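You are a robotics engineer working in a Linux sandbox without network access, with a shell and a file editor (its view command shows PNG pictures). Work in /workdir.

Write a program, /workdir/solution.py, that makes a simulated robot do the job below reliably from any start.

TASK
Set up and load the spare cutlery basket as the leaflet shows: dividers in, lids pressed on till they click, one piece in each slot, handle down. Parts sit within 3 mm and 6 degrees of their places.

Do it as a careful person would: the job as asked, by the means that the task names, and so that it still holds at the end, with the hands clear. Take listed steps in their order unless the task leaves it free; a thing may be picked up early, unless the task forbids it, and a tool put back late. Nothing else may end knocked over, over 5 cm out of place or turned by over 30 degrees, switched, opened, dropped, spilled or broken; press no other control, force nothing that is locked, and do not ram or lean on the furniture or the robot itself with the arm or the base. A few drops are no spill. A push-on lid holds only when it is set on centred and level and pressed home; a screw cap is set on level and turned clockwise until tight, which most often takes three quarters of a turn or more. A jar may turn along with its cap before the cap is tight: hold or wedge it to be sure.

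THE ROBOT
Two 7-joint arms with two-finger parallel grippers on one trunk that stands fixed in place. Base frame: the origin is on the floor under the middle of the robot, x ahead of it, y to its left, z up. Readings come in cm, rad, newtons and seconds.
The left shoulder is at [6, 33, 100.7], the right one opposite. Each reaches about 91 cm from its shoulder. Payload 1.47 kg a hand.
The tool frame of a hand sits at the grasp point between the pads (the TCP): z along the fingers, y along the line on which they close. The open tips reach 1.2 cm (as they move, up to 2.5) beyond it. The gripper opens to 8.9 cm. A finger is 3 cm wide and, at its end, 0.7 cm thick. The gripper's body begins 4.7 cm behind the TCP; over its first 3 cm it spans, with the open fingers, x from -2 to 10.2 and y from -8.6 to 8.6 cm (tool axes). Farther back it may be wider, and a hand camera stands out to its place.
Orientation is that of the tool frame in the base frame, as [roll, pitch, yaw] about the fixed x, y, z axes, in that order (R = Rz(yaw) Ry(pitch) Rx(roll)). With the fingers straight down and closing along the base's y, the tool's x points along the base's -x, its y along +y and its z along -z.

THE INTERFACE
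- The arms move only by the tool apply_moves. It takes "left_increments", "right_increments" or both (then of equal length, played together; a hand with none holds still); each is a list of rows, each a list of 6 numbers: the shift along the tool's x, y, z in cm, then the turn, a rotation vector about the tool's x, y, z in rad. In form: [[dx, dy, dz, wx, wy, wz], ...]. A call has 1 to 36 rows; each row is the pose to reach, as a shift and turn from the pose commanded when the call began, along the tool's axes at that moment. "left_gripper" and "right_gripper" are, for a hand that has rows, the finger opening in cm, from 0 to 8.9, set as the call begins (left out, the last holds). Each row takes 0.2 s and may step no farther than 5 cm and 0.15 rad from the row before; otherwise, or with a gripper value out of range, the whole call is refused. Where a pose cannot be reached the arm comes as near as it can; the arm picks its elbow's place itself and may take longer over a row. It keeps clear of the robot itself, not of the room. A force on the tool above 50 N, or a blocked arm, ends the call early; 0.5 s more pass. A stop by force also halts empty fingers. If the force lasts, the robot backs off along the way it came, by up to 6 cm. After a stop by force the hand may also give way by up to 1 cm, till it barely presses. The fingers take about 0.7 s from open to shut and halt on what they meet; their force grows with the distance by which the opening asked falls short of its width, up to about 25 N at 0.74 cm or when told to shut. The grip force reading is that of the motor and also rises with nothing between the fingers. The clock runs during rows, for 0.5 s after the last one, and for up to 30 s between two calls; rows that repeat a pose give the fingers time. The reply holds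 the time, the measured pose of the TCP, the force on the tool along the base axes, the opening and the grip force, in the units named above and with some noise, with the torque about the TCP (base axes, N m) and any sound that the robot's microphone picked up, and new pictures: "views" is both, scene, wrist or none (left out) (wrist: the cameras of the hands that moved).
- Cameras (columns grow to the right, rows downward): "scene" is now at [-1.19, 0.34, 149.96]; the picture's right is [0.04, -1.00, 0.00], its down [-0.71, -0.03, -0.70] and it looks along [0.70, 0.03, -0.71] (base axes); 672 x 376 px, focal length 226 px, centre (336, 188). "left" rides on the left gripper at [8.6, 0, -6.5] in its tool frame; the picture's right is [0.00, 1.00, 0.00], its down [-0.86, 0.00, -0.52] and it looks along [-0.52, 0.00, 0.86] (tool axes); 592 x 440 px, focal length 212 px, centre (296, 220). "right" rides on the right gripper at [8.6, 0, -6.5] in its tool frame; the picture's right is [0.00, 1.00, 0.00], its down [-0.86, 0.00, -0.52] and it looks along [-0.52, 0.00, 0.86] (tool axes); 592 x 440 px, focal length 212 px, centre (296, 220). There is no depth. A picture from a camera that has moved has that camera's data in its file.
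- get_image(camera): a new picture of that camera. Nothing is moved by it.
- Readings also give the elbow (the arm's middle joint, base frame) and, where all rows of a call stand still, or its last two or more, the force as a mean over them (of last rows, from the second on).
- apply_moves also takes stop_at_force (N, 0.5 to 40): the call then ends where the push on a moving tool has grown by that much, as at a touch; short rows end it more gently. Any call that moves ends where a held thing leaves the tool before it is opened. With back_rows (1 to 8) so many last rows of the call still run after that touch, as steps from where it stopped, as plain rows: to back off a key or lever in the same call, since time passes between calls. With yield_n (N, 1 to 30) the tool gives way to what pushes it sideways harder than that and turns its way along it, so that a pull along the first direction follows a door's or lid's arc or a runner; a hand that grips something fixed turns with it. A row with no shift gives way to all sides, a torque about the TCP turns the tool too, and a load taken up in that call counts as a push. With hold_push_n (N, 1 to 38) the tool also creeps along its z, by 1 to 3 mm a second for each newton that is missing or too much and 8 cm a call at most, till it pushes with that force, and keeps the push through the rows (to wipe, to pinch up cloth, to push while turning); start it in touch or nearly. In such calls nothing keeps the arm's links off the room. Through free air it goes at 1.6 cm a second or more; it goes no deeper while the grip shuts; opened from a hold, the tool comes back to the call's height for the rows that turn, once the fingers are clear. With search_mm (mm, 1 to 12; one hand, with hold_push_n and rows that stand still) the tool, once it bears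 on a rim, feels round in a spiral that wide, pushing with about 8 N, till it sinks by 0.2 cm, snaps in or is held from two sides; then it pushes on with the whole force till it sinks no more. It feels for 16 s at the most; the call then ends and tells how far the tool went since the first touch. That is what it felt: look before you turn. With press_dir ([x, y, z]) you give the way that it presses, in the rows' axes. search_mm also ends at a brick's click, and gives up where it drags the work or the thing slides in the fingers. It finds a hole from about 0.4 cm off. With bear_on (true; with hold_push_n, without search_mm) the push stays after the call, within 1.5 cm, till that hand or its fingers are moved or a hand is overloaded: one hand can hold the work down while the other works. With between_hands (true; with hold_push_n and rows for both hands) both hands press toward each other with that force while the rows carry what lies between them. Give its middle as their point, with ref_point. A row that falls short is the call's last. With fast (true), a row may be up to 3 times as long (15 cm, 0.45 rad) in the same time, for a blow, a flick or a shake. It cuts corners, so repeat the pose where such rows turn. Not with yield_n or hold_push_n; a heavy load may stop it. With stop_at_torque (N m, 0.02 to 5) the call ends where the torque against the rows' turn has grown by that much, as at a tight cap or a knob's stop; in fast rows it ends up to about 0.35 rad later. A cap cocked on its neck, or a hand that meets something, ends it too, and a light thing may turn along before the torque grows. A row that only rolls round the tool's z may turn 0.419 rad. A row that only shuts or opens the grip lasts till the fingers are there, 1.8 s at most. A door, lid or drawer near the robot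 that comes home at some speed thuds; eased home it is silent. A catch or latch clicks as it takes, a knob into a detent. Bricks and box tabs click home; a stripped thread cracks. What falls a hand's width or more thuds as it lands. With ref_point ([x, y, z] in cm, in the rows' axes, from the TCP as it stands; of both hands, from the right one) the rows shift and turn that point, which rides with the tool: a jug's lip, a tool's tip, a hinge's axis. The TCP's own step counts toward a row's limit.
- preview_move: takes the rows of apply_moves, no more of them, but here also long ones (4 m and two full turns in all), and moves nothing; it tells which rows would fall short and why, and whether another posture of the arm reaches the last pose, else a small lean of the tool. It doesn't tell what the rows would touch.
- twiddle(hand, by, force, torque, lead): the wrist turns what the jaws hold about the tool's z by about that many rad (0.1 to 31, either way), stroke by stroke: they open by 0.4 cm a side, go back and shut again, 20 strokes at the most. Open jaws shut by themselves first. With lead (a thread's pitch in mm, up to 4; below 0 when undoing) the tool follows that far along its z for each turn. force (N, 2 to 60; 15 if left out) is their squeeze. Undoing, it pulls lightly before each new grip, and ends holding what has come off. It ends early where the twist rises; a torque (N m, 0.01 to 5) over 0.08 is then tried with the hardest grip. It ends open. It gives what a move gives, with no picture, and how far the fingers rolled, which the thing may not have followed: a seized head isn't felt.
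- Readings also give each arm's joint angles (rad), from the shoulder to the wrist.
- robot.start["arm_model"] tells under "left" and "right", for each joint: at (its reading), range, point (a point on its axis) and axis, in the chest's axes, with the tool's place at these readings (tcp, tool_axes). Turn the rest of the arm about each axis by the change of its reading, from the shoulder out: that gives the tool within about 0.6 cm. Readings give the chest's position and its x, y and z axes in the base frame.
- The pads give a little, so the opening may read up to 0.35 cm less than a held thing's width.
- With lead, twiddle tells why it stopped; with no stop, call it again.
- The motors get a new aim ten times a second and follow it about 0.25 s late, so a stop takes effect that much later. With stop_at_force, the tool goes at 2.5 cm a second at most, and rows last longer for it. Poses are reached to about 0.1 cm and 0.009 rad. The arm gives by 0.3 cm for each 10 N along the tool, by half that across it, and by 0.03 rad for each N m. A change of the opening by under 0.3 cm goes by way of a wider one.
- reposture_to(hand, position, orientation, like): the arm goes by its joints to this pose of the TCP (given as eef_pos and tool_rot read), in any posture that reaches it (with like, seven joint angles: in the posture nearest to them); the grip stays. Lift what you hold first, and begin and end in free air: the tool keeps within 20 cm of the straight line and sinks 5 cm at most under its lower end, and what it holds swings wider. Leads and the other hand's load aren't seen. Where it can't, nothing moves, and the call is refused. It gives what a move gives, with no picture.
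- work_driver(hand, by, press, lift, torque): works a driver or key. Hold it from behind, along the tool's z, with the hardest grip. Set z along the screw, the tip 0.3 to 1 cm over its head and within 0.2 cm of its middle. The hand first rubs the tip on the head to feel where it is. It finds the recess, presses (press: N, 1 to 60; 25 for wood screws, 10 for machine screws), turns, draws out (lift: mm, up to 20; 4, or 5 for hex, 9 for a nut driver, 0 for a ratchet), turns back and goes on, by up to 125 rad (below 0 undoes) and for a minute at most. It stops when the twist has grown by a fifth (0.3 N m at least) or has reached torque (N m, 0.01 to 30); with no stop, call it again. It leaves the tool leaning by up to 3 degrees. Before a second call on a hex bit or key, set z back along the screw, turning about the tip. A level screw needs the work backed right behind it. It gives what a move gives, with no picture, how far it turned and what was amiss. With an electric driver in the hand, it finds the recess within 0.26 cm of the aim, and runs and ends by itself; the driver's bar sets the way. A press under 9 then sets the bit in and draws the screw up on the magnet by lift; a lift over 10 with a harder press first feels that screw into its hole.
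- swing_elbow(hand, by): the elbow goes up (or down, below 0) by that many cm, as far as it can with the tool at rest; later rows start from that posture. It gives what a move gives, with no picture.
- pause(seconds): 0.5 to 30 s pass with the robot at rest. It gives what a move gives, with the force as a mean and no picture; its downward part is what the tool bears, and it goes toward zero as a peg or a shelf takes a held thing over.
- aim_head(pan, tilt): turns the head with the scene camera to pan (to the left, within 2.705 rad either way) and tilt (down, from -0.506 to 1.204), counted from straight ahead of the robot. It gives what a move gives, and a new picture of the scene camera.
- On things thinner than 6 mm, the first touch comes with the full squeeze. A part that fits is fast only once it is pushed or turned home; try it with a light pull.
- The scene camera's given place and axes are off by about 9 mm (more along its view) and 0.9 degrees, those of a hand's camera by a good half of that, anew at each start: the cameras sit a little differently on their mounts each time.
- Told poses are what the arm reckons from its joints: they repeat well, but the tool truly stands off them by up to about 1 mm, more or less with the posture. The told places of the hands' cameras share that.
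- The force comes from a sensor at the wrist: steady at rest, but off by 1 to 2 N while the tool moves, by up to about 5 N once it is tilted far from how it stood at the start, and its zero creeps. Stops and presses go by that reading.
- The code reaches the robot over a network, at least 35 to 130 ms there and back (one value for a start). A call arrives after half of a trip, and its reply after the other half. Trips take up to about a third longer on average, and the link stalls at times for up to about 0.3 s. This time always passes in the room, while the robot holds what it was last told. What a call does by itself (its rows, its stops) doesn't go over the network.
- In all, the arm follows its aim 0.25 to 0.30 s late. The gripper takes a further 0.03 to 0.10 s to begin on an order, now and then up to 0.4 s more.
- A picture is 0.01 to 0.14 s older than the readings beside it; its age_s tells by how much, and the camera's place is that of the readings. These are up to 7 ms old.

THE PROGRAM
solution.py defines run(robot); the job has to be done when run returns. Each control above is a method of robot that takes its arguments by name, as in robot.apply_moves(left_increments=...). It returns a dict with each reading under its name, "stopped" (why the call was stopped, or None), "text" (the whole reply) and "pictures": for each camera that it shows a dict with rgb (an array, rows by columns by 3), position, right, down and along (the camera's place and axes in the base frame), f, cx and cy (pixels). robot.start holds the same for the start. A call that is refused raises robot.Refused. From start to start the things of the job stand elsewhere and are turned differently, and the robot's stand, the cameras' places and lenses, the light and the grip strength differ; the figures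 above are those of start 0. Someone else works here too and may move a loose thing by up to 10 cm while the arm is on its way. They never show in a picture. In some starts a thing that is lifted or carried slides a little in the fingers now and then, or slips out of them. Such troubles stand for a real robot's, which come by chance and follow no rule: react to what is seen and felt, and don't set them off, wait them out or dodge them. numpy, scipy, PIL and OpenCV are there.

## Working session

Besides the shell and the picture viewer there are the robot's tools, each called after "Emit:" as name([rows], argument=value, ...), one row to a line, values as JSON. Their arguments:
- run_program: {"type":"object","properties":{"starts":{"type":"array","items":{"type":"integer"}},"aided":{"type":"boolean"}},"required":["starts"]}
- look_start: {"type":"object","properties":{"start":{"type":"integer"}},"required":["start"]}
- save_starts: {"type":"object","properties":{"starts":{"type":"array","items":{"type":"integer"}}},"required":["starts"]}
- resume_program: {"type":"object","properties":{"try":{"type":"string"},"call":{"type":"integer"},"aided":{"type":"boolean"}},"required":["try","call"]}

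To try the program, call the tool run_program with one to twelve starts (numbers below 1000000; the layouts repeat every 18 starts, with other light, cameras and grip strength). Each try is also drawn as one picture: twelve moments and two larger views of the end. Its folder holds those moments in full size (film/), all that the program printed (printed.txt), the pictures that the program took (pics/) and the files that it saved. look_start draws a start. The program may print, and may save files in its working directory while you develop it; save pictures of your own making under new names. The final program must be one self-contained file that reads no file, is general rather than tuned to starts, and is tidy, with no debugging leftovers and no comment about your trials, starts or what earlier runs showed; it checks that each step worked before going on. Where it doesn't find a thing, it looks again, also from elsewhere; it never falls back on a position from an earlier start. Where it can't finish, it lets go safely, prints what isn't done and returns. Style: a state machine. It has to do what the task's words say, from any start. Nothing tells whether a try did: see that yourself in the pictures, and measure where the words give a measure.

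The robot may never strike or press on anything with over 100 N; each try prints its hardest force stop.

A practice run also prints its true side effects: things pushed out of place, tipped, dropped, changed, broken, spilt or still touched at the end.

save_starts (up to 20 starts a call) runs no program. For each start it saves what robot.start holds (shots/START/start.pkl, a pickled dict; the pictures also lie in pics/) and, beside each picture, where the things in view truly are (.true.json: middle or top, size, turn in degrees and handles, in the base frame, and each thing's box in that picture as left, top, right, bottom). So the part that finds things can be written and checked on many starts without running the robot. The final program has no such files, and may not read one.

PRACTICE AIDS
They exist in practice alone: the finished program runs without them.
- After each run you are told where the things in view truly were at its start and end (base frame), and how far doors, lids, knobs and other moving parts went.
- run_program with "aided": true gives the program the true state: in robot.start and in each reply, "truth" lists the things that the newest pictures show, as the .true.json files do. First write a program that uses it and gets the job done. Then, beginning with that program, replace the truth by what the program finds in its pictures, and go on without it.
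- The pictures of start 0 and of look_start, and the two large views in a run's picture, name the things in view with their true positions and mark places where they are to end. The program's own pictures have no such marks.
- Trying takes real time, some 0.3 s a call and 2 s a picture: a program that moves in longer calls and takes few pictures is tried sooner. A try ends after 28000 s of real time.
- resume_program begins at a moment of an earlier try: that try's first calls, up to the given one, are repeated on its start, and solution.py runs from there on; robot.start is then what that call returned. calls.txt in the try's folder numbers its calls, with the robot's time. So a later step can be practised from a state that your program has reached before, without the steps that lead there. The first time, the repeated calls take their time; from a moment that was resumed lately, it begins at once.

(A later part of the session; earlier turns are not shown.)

Emit:
run_program(starts=[138,139,140,141,142,143,144,145,146,147,148,149])

```text
start 138: the program ran to its end; ended at 1077 s after 580 calls; force stops 0; side effects: none; picture: runs/026_start138/film.png
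truly, at the start (base frame, cm): basket divider middle [48.0, 4.7, 78.4], turned -90.0 degrees; basket divider middle [48.0, -0.5, 78.4], turned -90.0 degrees; basket divider middle [48.0, -5.7, 78.4], turned -90.0 degrees; dinner fork middle [63.3, 41.0, 76.2], turned -90.0 degrees; dinner fork middle [63.3, 36.6, 76.2], turned -90.0 degrees; dinner fork middle [63.3, 32.2, 76.2], turned -90.0 degrees; soup spoon middle [63.0, 27.4, 76.1], turned -90.0 degrees; soup spoon middle [63.0, 22.3, 76.1], turned -90.0 degrees; soup spoon middle [63.0, 17.2, 76.1], turned -90.0 degrees; cake fork middle [61.1, -18.8, 76.2], turned -90.0 degrees; cake fork middle [61.1, -23.2, 76.2], turned -90.0 degrees; cake fork middle [61.1, -27.6, 76.2], turned -90.0 degrees; coffee spoon middle [60.9, -32.1, 76.2], turned -90.0 degrees; coffee spoon middle [60.9, -36.5, 76.2], turned -90.0 degrees; coffee spoon middle [60.9, -40.9, 76.2], turned -90.0 degrees; slotted lid middle [44.0, 44.9, 75.8], turned 46.0 degrees
truly, at the end (base frame, cm): basket divider middle [64.4, 3.4, 78.8], turned -90.0 degrees; basket divider middle [64.5, -2.5, 78.8], turned -90.0 degrees; basket divider middle [64.4, -8.5, 78.8], turned -90.0 degrees; dinner fork middle [67.6, 6.5, 85.0], turned -90.0 degrees; dinner fork middle [64.3, 6.5, 85.0], turned -90.0 degrees; dinner fork middle [61.1, 6.5, 85.0], turned -90.0 degrees; soup spoon middle [67.8, 0.5, 84.7], turned -89.0 degrees; soup spoon middle [64.6, 0.4, 84.7], turned -90.0 degrees; soup spoon middle [61.3, 0.5, 84.7], turned -90.0 degrees; cake fork middle [67.7, -5.6, 82.8], turned -90.0 degrees; cake fork middle [64.3, -5.5, 82.8], turned -90.0 degrees; cake fork middle [61.0, -5.5, 82.8], turned -90.0 degrees; coffee spoon middle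 [67.8, -11.5, 82.6], turned -90.0 degrees; coffee spoon middle [64.4, -11.5, 82.6], turned -91.0 degrees; coffee spoon middle [61.1, -11.5, 82.6], turned -90.0 degrees; slotted lid middle [64.4, 6.4, 83.7], turned -90.0 degrees
578 finish The basket is set up and loaded.

start 139: the program ran to its end; ended at 1175 s after 621 calls; force stops 0; side effects: none; picture: runs/026_start139/film.png
truly, at the start (base frame, cm): basket divider middle [43.0, 4.7, 78.4], turned -90.0 degrees; basket divider middle [43.0, -0.5, 78.4], turned -90.0 degrees; basket divider middle [43.0, -5.7, 78.4], turned -90.0 degrees; dinner fork middle [58.3, 41.0, 76.2], turned -90.0 degrees; dinner fork middle [58.3, 36.6, 76.2], turned -90.0 degrees; dinner fork middle [58.3, 32.2, 76.2], turned -90.0 degrees; soup spoon middle [58.0, 27.4, 76.1], turned -90.0 degrees; soup spoon middle [58.0, 22.3, 76.1], turned -90.0 degrees; soup spoon middle [58.0, 17.2, 76.1], turned -90.0 degrees; cake fork middle [56.1, -18.8, 76.2], turned -90.0 degrees; cake fork middle [56.1, -23.2, 76.2], turned -90.0 degrees; cake fork middle [56.1, -27.6, 76.2], turned -90.0 degrees; coffee spoon middle [55.9, -32.1, 76.2], turned -90.0 degrees; coffee spoon middle [55.9, -36.5, 76.2], turned -90.0 degrees; coffee spoon middle [55.9, -40.9, 76.2], turned -90.0 degrees; slotted lid middle [40.5, 35.0, 75.9], turned 3.0 degrees
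truly, at the end (base frame, cm): basket divider middle [59.4, 3.6, 78.8], turned -90.0 degrees; basket divider middle [59.4, -2.4, 78.8], turned -90.0 degrees; basket divider middle [59.4, -8.3, 78.8], turned -90.0 degrees; dinner fork middle [62.6, 6.7, 85.0], turned -90.0 degrees; dinner fork middle [59.3, 6.7, 85.0], turned -90.0 degrees; dinner fork middle [56.0, 6.7, 85.0], turned -90.0 degrees; soup spoon middle [62.8, 0.6, 84.7], turned -89.0 degrees; soup spoon middle [59.4, 0.7, 84.7], turned -90.0 degrees; soup spoon middle [56.1, 0.6, 84.7], turned -90.0 degrees; cake fork middle [62.7, -5.5, 82.8], turned -90.0 degrees; cake fork middle [59.2, -5.3, 82.8], turned -90.0 degrees; cake fork middle [55.9, -5.3, 82.8], turned -90.0 degrees; coffee spoon middle [62.6, -11.3, 82.6], turned -90.0 degrees; coffee spoon middle [59.4, -11.3, 82.6], turned -90.0 degrees; coffee spoon middle [56.1, -11.3, 82.6], turned -90.0 degrees; slotted lid middle [59.3, 6.6, 83.7], turned -90.0 degrees
105 pick lid 1: the fingers did not get hold of the lid
619 finish The basket is set up and loaded.

start 140: the program ran to its end; ended at 1236 s after 664 calls; force stops 0; side effects: none; picture: runs/026_start140/film.png
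truly, at the start (base frame, cm): basket divider middle [48.0, 9.7, 78.4], turned -90.0 degrees; basket divider middle [48.0, 4.5, 78.4], turned -90.0 degrees; basket divider middle [48.0, -0.7, 78.4], turned -90.0 degrees; dinner fork middle [63.3, 46.0, 76.2], turned -90.0 degrees; dinner fork middle [63.3, 41.6, 76.2], turned -90.0 degrees; dinner fork middle [63.3, 37.2, 76.2], turned -90.0 degrees; soup spoon middle [63.0, 32.4, 76.1], turned -90.0 degrees; soup spoon middle [63.0, 27.3, 76.1], turned -90.0 degrees; soup spoon middle [63.0, 22.2, 76.1], turned -90.0 degrees; cake fork middle [61.1, -13.8, 76.2], turned -90.0 degrees; cake fork middle [61.1, -18.2, 76.2], turned -90.0 degrees; cake fork middle [61.1, -22.6, 76.2], turned -90.0 degrees; coffee spoon middle [60.9, -27.1, 76.2], turned -90.0 degrees; coffee spoon middle [60.9, -31.5, 76.2], turned -90.0 degrees; coffee spoon middle [60.9, -35.9, 76.2], turned -90.0 degrees; slotted lid middle [43.0, 43.2, 75.9], turned 157.0 degrees
truly, at the end (base frame, cm): basket divider middle [64.5, 8.6, 78.8], turned -90.0 degrees; basket divider middle [64.3, 2.6, 78.8], turned -90.0 degrees; basket divider middle [64.4, -3.4, 78.8], turned -90.0 degrees; dinner fork middle [67.7, 11.6, 85.0], turned -89.0 degrees; dinner fork middle [64.3, 11.7, 85.0], turned -90.0 degrees; dinner fork middle [61.0, 11.7, 85.0], turned -90.0 degrees; soup spoon middle [67.9, 5.6, 84.7], turned -91.0 degrees; soup spoon middle [64.5, 5.6, 84.7], turned -90.0 degrees; soup spoon middle [61.2, 5.7, 84.7], turned -91.0 degrees; cake fork middle [67.6, -0.4, 82.8], turned -90.0 degrees; cake fork middle [64.3, -0.3, 82.8], turned 90.0 degrees; cake fork middle [61.0, -0.3, 82.8], turned -90.0 degrees; coffee spoon middle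 [67.6, -6.3, 82.6], turned -90.0 degrees; coffee spoon middle [64.3, -6.3, 82.6], turned -90.0 degrees; coffee spoon middle [61.1, -6.3, 82.6], turned -90.0 degrees; slotted lid middle [64.4, 11.6, 83.7], turned -90.0 degrees
453 insert_piece cake fork 2: the cake fork does not sit in the fingers as it should
466 pick cake fork 2: the cake fork is not where it was
662 finish The basket is set up and loaded.

start 141: the program ran to its end; ended at 1392 s after 707 calls; force stops 0; side effects: none; picture: runs/026_start141/film.png
truly, at the start (base frame, cm): basket divider middle [63.0, -0.3, 78.4], turned -90.0 degrees; basket divider middle [63.0, -5.5, 78.4], turned -90.0 degrees; basket divider middle [63.0, -10.7, 78.4], turned -90.0 degrees; dinner fork middle [78.3, 36.0, 76.2], turned -90.0 degrees; dinner fork middle [78.3, 31.6, 76.2], turned -90.0 degrees; dinner fork middle [78.3, 27.2, 76.2], turned -90.0 degrees; soup spoon middle [78.0, 22.4, 76.1], turned -90.0 degrees; soup spoon middle [78.0, 17.3, 76.1], turned -90.0 degrees; soup spoon middle [78.0, 12.2, 76.1], turned -90.0 degrees; cake fork middle [76.1, -23.8, 76.2], turned -90.0 degrees; cake fork middle [76.1, -28.2, 76.2], turned -90.0 degrees; cake fork middle [76.1, -32.6, 76.2], turned -90.0 degrees; coffee spoon middle [75.9, -37.1, 76.2], turned -90.0 degrees; coffee spoon middle [75.9, -41.5, 76.2], turned -90.0 degrees; coffee spoon middle [75.9, -45.9, 76.2], turned -90.0 degrees; slotted lid middle [56.4, 31.9, 75.9], turned 176.0 degrees
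truly, at the end (base frame, cm): basket divider middle [79.3, -1.2, 78.8], turned -90.0 degrees; basket divider middle [79.5, -7.1, 78.8], turned -90.0 degrees; basket divider middle [79.5, -13.1, 78.8], turned -90.0 degrees; dinner fork middle [82.8, 1.8, 85.0], turned -90.0 degrees; dinner fork middle [79.4, 1.9, 85.0], turned -90.0 degrees; dinner fork middle [76.1, 1.9, 85.0], turned -90.0 degrees; soup spoon middle [82.9, -4.2, 84.7], turned -90.0 degrees; soup spoon middle [79.6, -4.3, 84.7], turned -90.0 degrees; soup spoon middle [76.2, -4.1, 84.7], turned -90.0 degrees; cake fork middle [82.7, -10.2, 82.8], turned -90.0 degrees; cake fork middle [79.3, -10.1, 82.8], turned -91.0 degrees; cake fork middle [76.1, -10.1, 82.8], turned -91.0 degrees; coffee spoon middle [82.7, -16.3, 82.6], turned -88.0 degrees; coffee spoon middle [79.5, -16.2, 82.6], turned -90.0 degrees; coffee spoon middle [76.1, -16.1, 82.6], turned -90.0 degrees; slotted lid middle [79.4, 1.8, 83.8], turned -90.0 degrees
218 pick dinner fork 1: the fingers did not get hold of the dinner fork
706 finish The basket is set up and loaded.

start 142: the program ran to its end; ended at 1212 s after 639 calls; force stops 0; side effects: none; picture: runs/026_start142/film.png
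truly, at the start (base frame, cm): basket divider middle [48.0, -0.3, 78.4], turned -90.0 degrees; basket divider middle [48.0, -5.5, 78.4], turned -90.0 degrees; basket divider middle [48.0, -10.7, 78.4], turned -90.0 degrees; dinner fork middle [63.3, 36.0, 76.2], turned -90.0 degrees; dinner fork middle [63.3, 31.6, 76.2], turned -90.0 degrees; dinner fork middle [63.3, 27.2, 76.2], turned -90.0 degrees; soup spoon middle [63.0, 22.4, 76.1], turned -90.0 degrees; soup spoon middle [63.0, 17.3, 76.1], turned -90.0 degrees; soup spoon middle [63.0, 12.2, 76.1], turned -90.0 degrees; cake fork middle [61.1, -23.8, 76.2], turned -90.0 degrees; cake fork middle [61.1, -28.2, 76.2], turned -90.0 degrees; cake fork middle [61.1, -32.6, 76.2], turned -90.0 degrees; coffee spoon middle [60.9, -37.1, 76.2], turned -90.0 degrees; coffee spoon middle [60.9, -41.5, 76.2], turned -90.0 degrees; coffee spoon middle [60.9, -45.9, 76.2], turned -90.0 degrees; slotted lid middle [46.0, 33.1, 75.9], turned 0.0 degrees
truly, at the end (base frame, cm): basket divider middle [64.4, -7.3, 78.8], turned -90.0 degrees; basket divider middle [64.5, -13.3, 78.8], turned -90.0 degrees; basket divider middle [64.4, -1.3, 78.8], turned -90.0 degrees; dinner fork middle [67.7, 1.8, 85.0], turned -90.0 degrees; dinner fork middle [64.3, 1.8, 85.0], turned -90.0 degrees; dinner fork middle [61.2, 1.8, 85.0], turned -90.0 degrees; soup spoon middle [67.8, -4.3, 84.7], turned -90.0 degrees; soup spoon middle [64.6, -4.2, 84.7], turned -90.0 degrees; soup spoon middle [61.3, -4.2, 84.7], turned -90.0 degrees; cake fork middle [67.8, -10.3, 82.8], turned -90.0 degrees; cake fork middle [64.4, -10.4, 82.8], turned -90.0 degrees; cake fork middle [61.0, -10.2, 82.8], turned -90.0 degrees; coffee spoon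 middle [67.7, -16.3, 82.6], turned -90.0 degrees; coffee spoon middle [64.5, -16.2, 82.6], turned -89.0 degrees; coffee spoon middle [61.1, -16.4, 82.6], turned -89.0 degrees; slotted lid middle [64.4, 1.7, 83.7], turned -90.0 degrees
126 press_lid lid 1: the right arm was stopped: stopped in row 3 (right hand): the held thing left the tool; the commanded p
533 insert_piece coffee spoon 1: reposture_to was refused: it found no way there; nothing moved
576 insert_piece coffee spoon 2: reposture_to was refused: it found no way there; nothing moved
620 insert_piece coffee spoon 3: reposture_to was refused: it found no way there; nothing moved
636 finish The basket is set up and loaded.

start 143: the program ran to its end; ended at 1264 s after 652 calls; force stops 0; side effects: none; picture: runs/026_start143/film.png
truly, at the start (base frame, cm): basket divider middle [63.0, 9.7, 78.4], turned -90.0 degrees; basket divider middle [63.0, 4.5, 78.4], turned -90.0 degrees; basket divider middle [63.0, -0.7, 78.4], turned -90.0 degrees; dinner fork middle [78.3, 46.0, 76.2], turned -90.0 degrees; dinner fork middle [78.3, 41.6, 76.2], turned -90.0 degrees; dinner fork middle [78.3, 37.2, 76.2], turned -90.0 degrees; soup spoon middle [78.0, 32.4, 76.1], turned -90.0 degrees; soup spoon middle [78.0, 27.3, 76.1], turned -90.0 degrees; soup spoon middle [78.0, 22.2, 76.1], turned -90.0 degrees; cake fork middle [76.1, -13.8, 76.2], turned -90.0 degrees; cake fork middle [76.1, -18.2, 76.2], turned -90.0 degrees; cake fork middle [76.1, -22.6, 76.2], turned -90.0 degrees; coffee spoon middle [75.9, -27.1, 76.2], turned -90.0 degrees; coffee spoon middle [75.9, -31.5, 76.2], turned -90.0 degrees; coffee spoon middle [75.9, -35.9, 76.2], turned -90.0 degrees; slotted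 lid middle [59.2, 41.7, 75.9], turned -48.0 degrees
truly, at the end (base frame, cm): basket divider middle [79.6, 9.0, 78.8], turned -90.0 degrees; basket divider middle [79.6, 3.0, 78.8], turned -90.0 degrees; basket divider middle [79.6, -3.0, 78.8], turned -90.0 degrees; dinner fork middle [82.8, 12.0, 85.0], turned -90.0 degrees; dinner fork middle [79.5, 11.9, 85.0], turned -90.0 degrees; dinner fork middle [76.1, 12.0, 85.0], turned -90.0 degrees; soup spoon middle [82.9, 5.9, 84.7], turned -90.0 degrees; soup spoon middle [79.7, 6.1, 84.7], turned -90.0 degrees; soup spoon middle [76.4, 6.0, 84.7], turned -90.0 degrees; cake fork middle [82.8, -0.1, 82.8], turned -90.0 degrees; cake fork middle [79.5, -0.1, 82.8], turned -90.0 degrees; cake fork middle [76.2, -0.1, 82.8], turned -88.0 degrees; coffee spoon middle [82.8, -5.9, 82.6], turned -90.0 degrees; coffee spoon middle [79.5, -6.1, 82.6], turned -89.0 degrees; coffee spoon middle [76.3, -6.1, 82.6], turned -90.0 degrees; slotted lid middle [79.5, 12.0, 83.7], turned -90.0 degrees
650 finish The basket is set up and loaded.

start 144: the program ran to its end; ended at 1417 s after 731 calls; force stops 0; side effects: none; picture: runs/026_start144/film.png
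truly, at the start (base frame, cm): basket divider middle [63.0, -0.3, 78.4], turned -90.0 degrees; basket divider middle [63.0, -5.5, 78.4], turned -90.0 degrees; basket divider middle [63.0, -10.7, 78.4], turned -90.0 degrees; dinner fork middle [78.3, 36.0, 76.2], turned -90.0 degrees; dinner fork middle [78.3, 31.6, 76.2], turned -90.0 degrees; dinner fork middle [78.3, 27.2, 76.2], turned -90.0 degrees; soup spoon middle [78.0, 22.4, 76.1], turned -90.0 degrees; soup spoon middle [78.0, 17.3, 76.1], turned -90.0 degrees; soup spoon middle [78.0, 12.2, 76.1], turned -90.0 degrees; cake fork middle [76.1, -23.8, 76.2], turned -90.0 degrees; cake fork middle [76.1, -28.2, 76.2], turned -90.0 degrees; cake fork middle [76.1, -32.6, 76.2], turned -90.0 degrees; coffee spoon middle [75.9, -37.1, 76.2], turned -90.0 degrees; coffee spoon middle [75.9, -41.5, 76.2], turned -90.0 degrees; coffee spoon middle [75.9, -45.9, 76.2], turned -90.0 degrees; slotted lid middle [60.2, 40.5, 75.7], turned -130.0 degrees
truly, at the end (base frame, cm): basket divider middle [79.5, -1.2, 78.8], turned -90.0 degrees; basket divider middle [79.5, -7.2, 78.8], turned -90.0 degrees; basket divider middle [79.5, -13.2, 78.8], turned -90.0 degrees; dinner fork middle [76.2, 1.7, 85.0], turned -90.0 degrees; dinner fork middle [82.7, 1.8, 85.0], turned -90.0 degrees; dinner fork middle [79.4, 1.8, 85.0], turned -90.0 degrees; soup spoon middle [82.8, -4.2, 84.7], turned -90.0 degrees; soup spoon middle [79.6, -4.2, 84.7], turned -90.0 degrees; soup spoon middle [76.3, -4.2, 84.7], turned -90.0 degrees; cake fork middle [79.4, -10.3, 82.8], turned -90.0 degrees; cake fork middle [76.2, -10.3, 82.8], turned -90.0 degrees; coffee spoon middle [82.9, -16.2, 82.6], turned -89.0 degrees; coffee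 spoon middle [79.6, -16.3, 82.6], turned -90.0 degrees; coffee spoon middle [76.2, -16.2, 82.6], turned -90.0 degrees; slotted lid middle [79.4, 1.8, 83.7], turned -90.0 degrees; slotted lid middle [79.4, -4.2, 83.7], turned -90.0 degrees
227 insert_piece dinner fork 1: the part slipped out of the fingers
730 finish The basket is set up and loaded.

start 145: the program ran to its end; ended at 1162 s after 631 calls; force stops 0; side effects: none; picture: runs/026_start145/film.png
truly, at the start (base frame, cm): basket divider middle [53.0, 4.7, 78.4], turned -90.0 degrees; basket divider middle [53.0, -0.5, 78.4], turned -90.0 degrees; basket divider middle [53.0, -5.7, 78.4], turned -90.0 degrees; dinner fork middle [68.3, 41.0, 76.2], turned -90.0 degrees; dinner fork middle [68.3, 36.6, 76.2], turned -90.0 degrees; dinner fork middle [68.3, 32.2, 76.2], turned -90.0 degrees; soup spoon middle [68.0, 27.4, 76.1], turned -90.0 degrees; soup spoon middle [68.0, 22.3, 76.1], turned -90.0 degrees; soup spoon middle [68.0, 17.2, 76.1], turned -90.0 degrees; cake fork middle [66.1, -18.8, 76.2], turned -90.0 degrees; cake fork middle [66.1, -23.2, 76.2], turned -90.0 degrees; cake fork middle [66.1, -27.6, 76.2], turned -90.0 degrees; coffee spoon middle [65.9, -32.1, 76.2], turned -90.0 degrees; coffee spoon middle [65.9, -36.5, 76.2], turned -90.0 degrees; coffee spoon middle [65.9, -40.9, 76.2], turned -90.0 degrees; slotted lid middle [50.5, 35.0, 75.9], turned 3.0 degrees
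truly, at the end (base frame, cm): basket divider middle [69.5, 3.6, 78.8], turned -90.0 degrees; basket divider middle [69.5, -2.3, 78.8], turned -90.0 degrees; basket divider middle [69.5, -8.3, 78.8], turned -90.0 degrees; dinner fork middle [72.7, 6.7, 85.0], turned -92.0 degrees; dinner fork middle [69.5, 6.7, 85.0], turned -90.0 degrees; dinner fork middle [66.2, 6.8, 85.0], turned -90.0 degrees; soup spoon middle [73.0, 0.7, 84.7], turned -90.0 degrees; soup spoon middle [69.6, 0.7, 84.7], turned -90.0 degrees; soup spoon middle [66.3, 0.7, 84.7], turned -90.0 degrees; cake fork middle [72.7, -5.4, 82.8], turned -93.0 degrees; cake fork middle [69.4, -5.4, 82.8], turned -91.0 degrees; cake fork middle [66.1, -5.4, 82.8], turned -92.0 degrees; coffee spoon middle [72.8, -11.3, 82.6], turned -90.0 degrees; coffee spoon middle [69.5, -11.3, 82.6], turned -90.0 degrees; coffee spoon middle [66.2, -11.2, 82.6], turned -90.0 degrees; slotted lid middle [69.4, 6.7, 83.7], turned -90.0 degrees
139 press_lid lid 2: the right arm was stopped: stopped in row 3 (right hand): the held thing left the tool; the commanded p
159 pick lid 3: the fingers did not get hold of the lid
478 insert_piece cake fork 2: reposture_to was refused: it found no way there; nothing moved
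629 finish The basket is set up and loaded.

start 146: the program ran to its end; ended at 1414 s after 710 calls; force stops 0; side effects: none; picture: runs/026_start146/film.png
truly, at the start (base frame, cm): basket divider middle [48.0, 9.7, 78.4], turned -90.0 degrees; basket divider middle [48.0, 4.5, 78.4], turned -90.0 degrees; basket divider middle [48.0, -0.7, 78.4], turned -90.0 degrees; dinner fork middle [63.3, 46.0, 76.2], turned -90.0 degrees; dinner fork middle [63.3, 41.6, 76.2], turned -90.0 degrees; dinner fork middle [63.3, 37.2, 76.2], turned -90.0 degrees; soup spoon middle [63.0, 32.4, 76.1], turned -90.0 degrees; soup spoon middle [63.0, 27.3, 76.1], turned -90.0 degrees; soup spoon middle [63.0, 22.2, 76.1], turned -90.0 degrees; cake fork middle [61.1, -13.8, 76.2], turned -90.0 degrees; cake fork middle [61.1, -18.2, 76.2], turned -90.0 degrees; cake fork middle [61.1, -22.6, 76.2], turned -90.0 degrees; coffee spoon middle [60.9, -27.1, 76.2], turned -90.0 degrees; coffee spoon middle [60.9, -31.5, 76.2], turned -90.0 degrees; coffee spoon middle [60.9, -35.9, 76.2], turned -90.0 degrees; slotted lid middle [45.1, 49.3, 75.9], turned 159.0 degrees
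truly, at the end (base frame, cm): basket divider middle [64.4, 2.9, 78.8], turned -90.0 degrees; basket divider middle [64.4, -3.1, 78.8], turned -90.0 degrees; dinner fork middle [67.6, 11.9, 85.0], turned -90.0 degrees; dinner fork middle [64.3, 11.9, 85.0], turned -90.0 degrees; dinner fork middle [61.1, 11.9, 85.0], turned -90.0 degrees; soup spoon middle [67.8, 5.8, 84.7], turned -91.0 degrees; soup spoon middle [64.5, 5.8, 84.7], turned -91.0 degrees; soup spoon middle [61.3, 5.8, 84.7], turned -91.0 degrees; cake fork middle [67.7, -0.1, 82.8], turned -91.0 degrees; cake fork middle [64.4, -0.1, 82.8], turned -90.0 degrees; cake fork middle [61.1, 0.0, 82.8], turned -91.0 degrees; coffee spoon middle [67.7, -6.1, 82.6], turned -90.0 degrees; coffee spoon middle [64.3, -6.2, 82.6], turned -91.0 degrees; coffee spoon middle [61.1, -6.2, 82.6], turned -90.0 degrees; slotted lid middle [64.4, 11.9, 83.7], turned 90.0 degrees; slotted lid middle [64.3, 5.9, 83.8], turned -91.0 degrees
37 pick divider 1: the part slipped out of the fingers
166 pick lid 2: the part slipped out of the fingers
190 pick lid 2: the fingers did not get hold of the lid
280 press_lid lid 4: the right arm was stopped: stopped in row 1 (right hand): the held thing left the tool; the commanded p
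708 finish The basket is set up and loaded.

start 147: the program ran to its end; ended at 1103 s after 606 calls; force stops 0; side effects: none; picture: runs/026_start147/film.png
truly, at the start (base frame, cm): basket divider middle [48.0, -5.3, 78.4], turned -90.0 degrees; basket divider middle [48.0, -10.5, 78.4], turned -90.0 degrees; basket divider middle [48.0, -15.7, 78.4], turned -90.0 degrees; dinner fork middle [63.3, 31.0, 76.2], turned -90.0 degrees; dinner fork middle [63.3, 26.6, 76.2], turned -90.0 degrees; dinner fork middle [63.3, 22.2, 76.2], turned -90.0 degrees; soup spoon middle [63.0, 17.4, 76.1], turned -90.0 degrees; soup spoon middle [63.0, 12.3, 76.1], turned -90.0 degrees; soup spoon middle [63.0, 7.2, 76.1], turned -90.0 degrees; cake fork middle [61.1, -28.8, 76.2], turned -90.0 degrees; cake fork middle [61.1, -33.2, 76.2], turned -90.0 degrees; cake fork middle [61.1, -37.6, 76.2], turned -90.0 degrees; coffee spoon middle [60.9, -42.1, 76.2], turned -90.0 degrees; coffee spoon middle [60.9, -46.5, 76.2], turned -90.0 degrees; coffee spoon middle [60.9, -50.9, 76.2], turned -90.0 degrees; slotted lid middle [45.5, 25.0, 75.9], turned 3.0 degrees
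truly, at the end (base frame, cm): basket divider middle [64.0, -6.0, 78.8], turned -91.0 degrees; basket divider middle [64.0, -12.0, 78.8], turned -90.0 degrees; basket divider middle [64.1, -18.0, 78.8], turned -90.0 degrees; dinner fork middle [67.4, -3.0, 85.0], turned -90.0 degrees; dinner fork middle [64.1, -3.0, 85.0], turned -90.0 degrees; dinner fork middle [60.9, -2.9, 85.0], turned -95.0 degrees; soup spoon middle [67.6, -8.9, 84.7], turned -90.0 degrees; soup spoon middle [64.2, -9.0, 84.7], turned -90.0 degrees; soup spoon middle [61.0, -8.9, 84.7], turned -90.0 degrees; cake fork middle [67.3, -15.0, 82.8], turned -91.0 degrees; cake fork middle [64.0, -15.1, 82.8], turned -88.0 degrees; cake fork middle [60.8, -15.0, 82.8], turned -94.0 degrees; coffee spoon middle [67.4, -21.0, 82.6], turned -91.0 degrees; coffee spoon middle [64.1, -20.9, 82.6], turned -90.0 degrees; coffee spoon middle [60.8, -20.9, 82.6], turned -90.0 degrees; slotted lid middle [64.2, -3.0, 83.7], turned -90.0 degrees
603 finish The basket is set up and loaded.

start 148: the program ran to its end; ended at 1351 s after 689 calls; force stops 0; side effects: none; picture: runs/026_start148/film.png
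truly, at the start (base frame, cm): basket divider middle [63.0, -0.3, 78.4], turned -90.0 degrees; basket divider middle [63.0, -5.5, 78.4], turned -90.0 degrees; basket divider middle [63.0, -10.7, 78.4], turned -90.0 degrees; dinner fork middle [78.3, 36.0, 76.2], turned -90.0 degrees; dinner fork middle [78.3, 31.6, 76.2], turned -90.0 degrees; dinner fork middle [78.3, 27.2, 76.2], turned -90.0 degrees; soup spoon middle [78.0, 22.4, 76.1], turned -90.0 degrees; soup spoon middle [78.0, 17.3, 76.1], turned -90.0 degrees; soup spoon middle [78.0, 12.2, 76.1], turned -90.0 degrees; cake fork middle [76.1, -23.8, 76.2], turned -90.0 degrees; cake fork middle [76.1, -28.2, 76.2], turned -90.0 degrees; cake fork middle [76.1, -32.6, 76.2], turned -90.0 degrees; coffee spoon middle [75.9, -37.1, 76.2], turned -90.0 degrees; coffee spoon middle [75.9, -41.5, 76.2], turned -90.0 degrees; coffee spoon middle [75.9, -45.9, 76.2], turned -90.0 degrees; slotted lid middle [61.9, 37.8, 75.9], turned 161.0 degrees
truly, at the end (base frame, cm): basket divider middle [79.4, -1.1, 78.8], turned -90.0 degrees; basket divider middle [79.5, -7.1, 78.8], turned -90.0 degrees; basket divider middle [79.5, -13.1, 78.8], turned -90.0 degrees; dinner fork middle [82.7, 1.8, 85.0], turned -90.0 degrees; dinner fork middle [79.4, 2.0, 85.0], turned -90.0 degrees; dinner fork middle [76.1, 2.0, 85.0], turned -90.0 degrees; soup spoon middle [82.9, -4.1, 84.7], turned -90.0 degrees; soup spoon middle [79.6, -4.2, 84.7], turned -90.0 degrees; soup spoon middle [76.3, -4.1, 84.7], turned -90.0 degrees; cake fork middle [76.2, -10.2, 82.8], turned -90.0 degrees; coffee spoon middle [82.8, -16.1, 82.6], turned -90.0 degrees; coffee spoon middle [79.6, -16.2, 82.6], turned -90.0 degrees; coffee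 spoon middle [76.2, -16.2, 82.6], turned -90.0 degrees; slotted lid middle [79.4, 1.9, 83.7], turned 90.0 degrees; slotted lid middle [79.4, -4.1, 83.7], turned 90.0 degrees; slotted lid middle [79.4, -10.1, 83.7], turned 90.0 degrees
545 pick coffee spoon 1: the fingers did not get hold of the coffee spoon
688 finish The basket is set up and loaded.

start 149: the program ran to its end; ended at 1138 s after 603 calls; force stops 0; side effects: none; picture: runs/026_start149/film.png
truly, at the start (base frame, cm): basket divider middle [48.0, 9.7, 78.4], turned -90.0 degrees; basket divider middle [48.0, 4.5, 78.4], turned -90.0 degrees; basket divider middle [48.0, -0.7, 78.4], turned -90.0 degrees; dinner fork middle [63.3, 46.0, 76.2], turned -90.0 degrees; dinner fork middle [63.3, 41.6, 76.2], turned -90.0 degrees; dinner fork middle [63.3, 37.2, 76.2], turned -90.0 degrees; soup spoon middle [63.0, 32.4, 76.1], turned -90.0 degrees; soup spoon middle [63.0, 27.3, 76.1], turned -90.0 degrees; soup spoon middle [63.0, 22.2, 76.1], turned -90.0 degrees; cake fork middle [61.1, -13.8, 76.2], turned -90.0 degrees; cake fork middle [61.1, -18.2, 76.2], turned -90.0 degrees; cake fork middle [61.1, -22.6, 76.2], turned -90.0 degrees; coffee spoon middle [60.9, -27.1, 76.2], turned -90.0 degrees; coffee spoon middle [60.9, -31.5, 76.2], turned -90.0 degrees; coffee spoon middle [60.9, -35.9, 76.2], turned -90.0 degrees; slotted lid middle [43.2, 48.1, 75.9], turned -180.0 degrees
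truly, at the end (base frame, cm): basket divider middle [64.5, 8.8, 78.8], turned -90.0 degrees; basket divider middle [64.5, 2.8, 78.8], turned -90.0 degrees; basket divider middle [64.6, -3.1, 78.8], turned -90.0 degrees; dinner fork middle [67.7, 11.9, 85.0], turned -90.0 degrees; dinner fork middle [64.4, 11.9, 85.0], turned -90.0 degrees; dinner fork middle [61.1, 11.8, 85.0], turned -90.0 degrees; soup spoon middle [68.0, 5.9, 84.7], turned -90.0 degrees; soup spoon middle [64.6, 5.8, 84.7], turned -90.0 degrees; soup spoon middle [61.4, 5.9, 84.7], turned -90.0 degrees; cake fork middle [67.7, -0.2, 82.8], turned -90.0 degrees; cake fork middle [64.5, -0.3, 82.8], turned -90.0 degrees; cake fork middle [61.2, -0.1, 82.8], turned -90.0 degrees; coffee spoon middle [67.8, -6.2, 82.6], turned -89.0 degrees; coffee spoon middle [64.4, -6.2, 82.6], turned -89.0 degrees; coffee spoon middle [61.3, -6.1, 82.6], turned -90.0 degrees; slotted lid middle [64.4, 11.8, 83.7], turned -90.0 degrees
143 press_lid lid 2: the right arm was stopped: stopped in row 3 (right hand): the held thing left the tool; the commanded p
601 finish The basket is set up and loaded.
```

```bash
cd /workdir && ls && ls tmp | head -100 && wc -l src/*.py && diff -r src tmp/src_026 && echo same
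```

```text
dev
pics
runs
shots
solution.py
src
src_015
start0
tmp
a.png
all.png
b.png
bloom.py
bowls.pkl
c1.py
c2.py
c3.py
cal.py
d2.py
d3.py
d4.py
d5.py
dbg.py
e1.py
e10.py
e2.py
e3.py
e30.py
e31.py
e32.py
e33.py
e34.py
e35.py
e36.py
e37.py
e38.py
e39.py
e4.py
e5.py
e6.py
e7.py
e8.py
e9.py
ev.py
f1.py
f2.png
f2.py
f3.py
f4.py
f5.py
f7.txt
fake0.txt
fb.py
fk.py
fk1.txt
fk2.py
fk2.txt
fk3.py
g1.npy
g1.py
h1.py
h1a.txt
h1b.txt
h2.py
h3.png
h3.py
h4.py
h5.py
h6.py
ho.py
hue.py
ins.py
insp.py
k1.py
k2.png
k2.py
k3.py
k4.py
k4a.txt
k4b.txt
k5.py
last.png
last.py
ly.py
m1.py
mp.py
mp2.py
o1.txt
o2.txt
o4.txt
pres.py
r1.py
r1a.txt
r2.py
r2.txt
r3.py
r3_base.pkl
r4.py
r4a.txt
r4b.txt
r5.py
r6.py
r7.py
r7.txt
reach.py
routes_00.pkl
routes_01.pkl
routes_02.pkl
routes_03.pkl
   144 src/a_head.py
   346 src/b_model.py
   533 src/c_vision.py
   309 src/d_arm.py
   273 src/e_bench.py
   519 src/f_job.py
  2124 total
same
```

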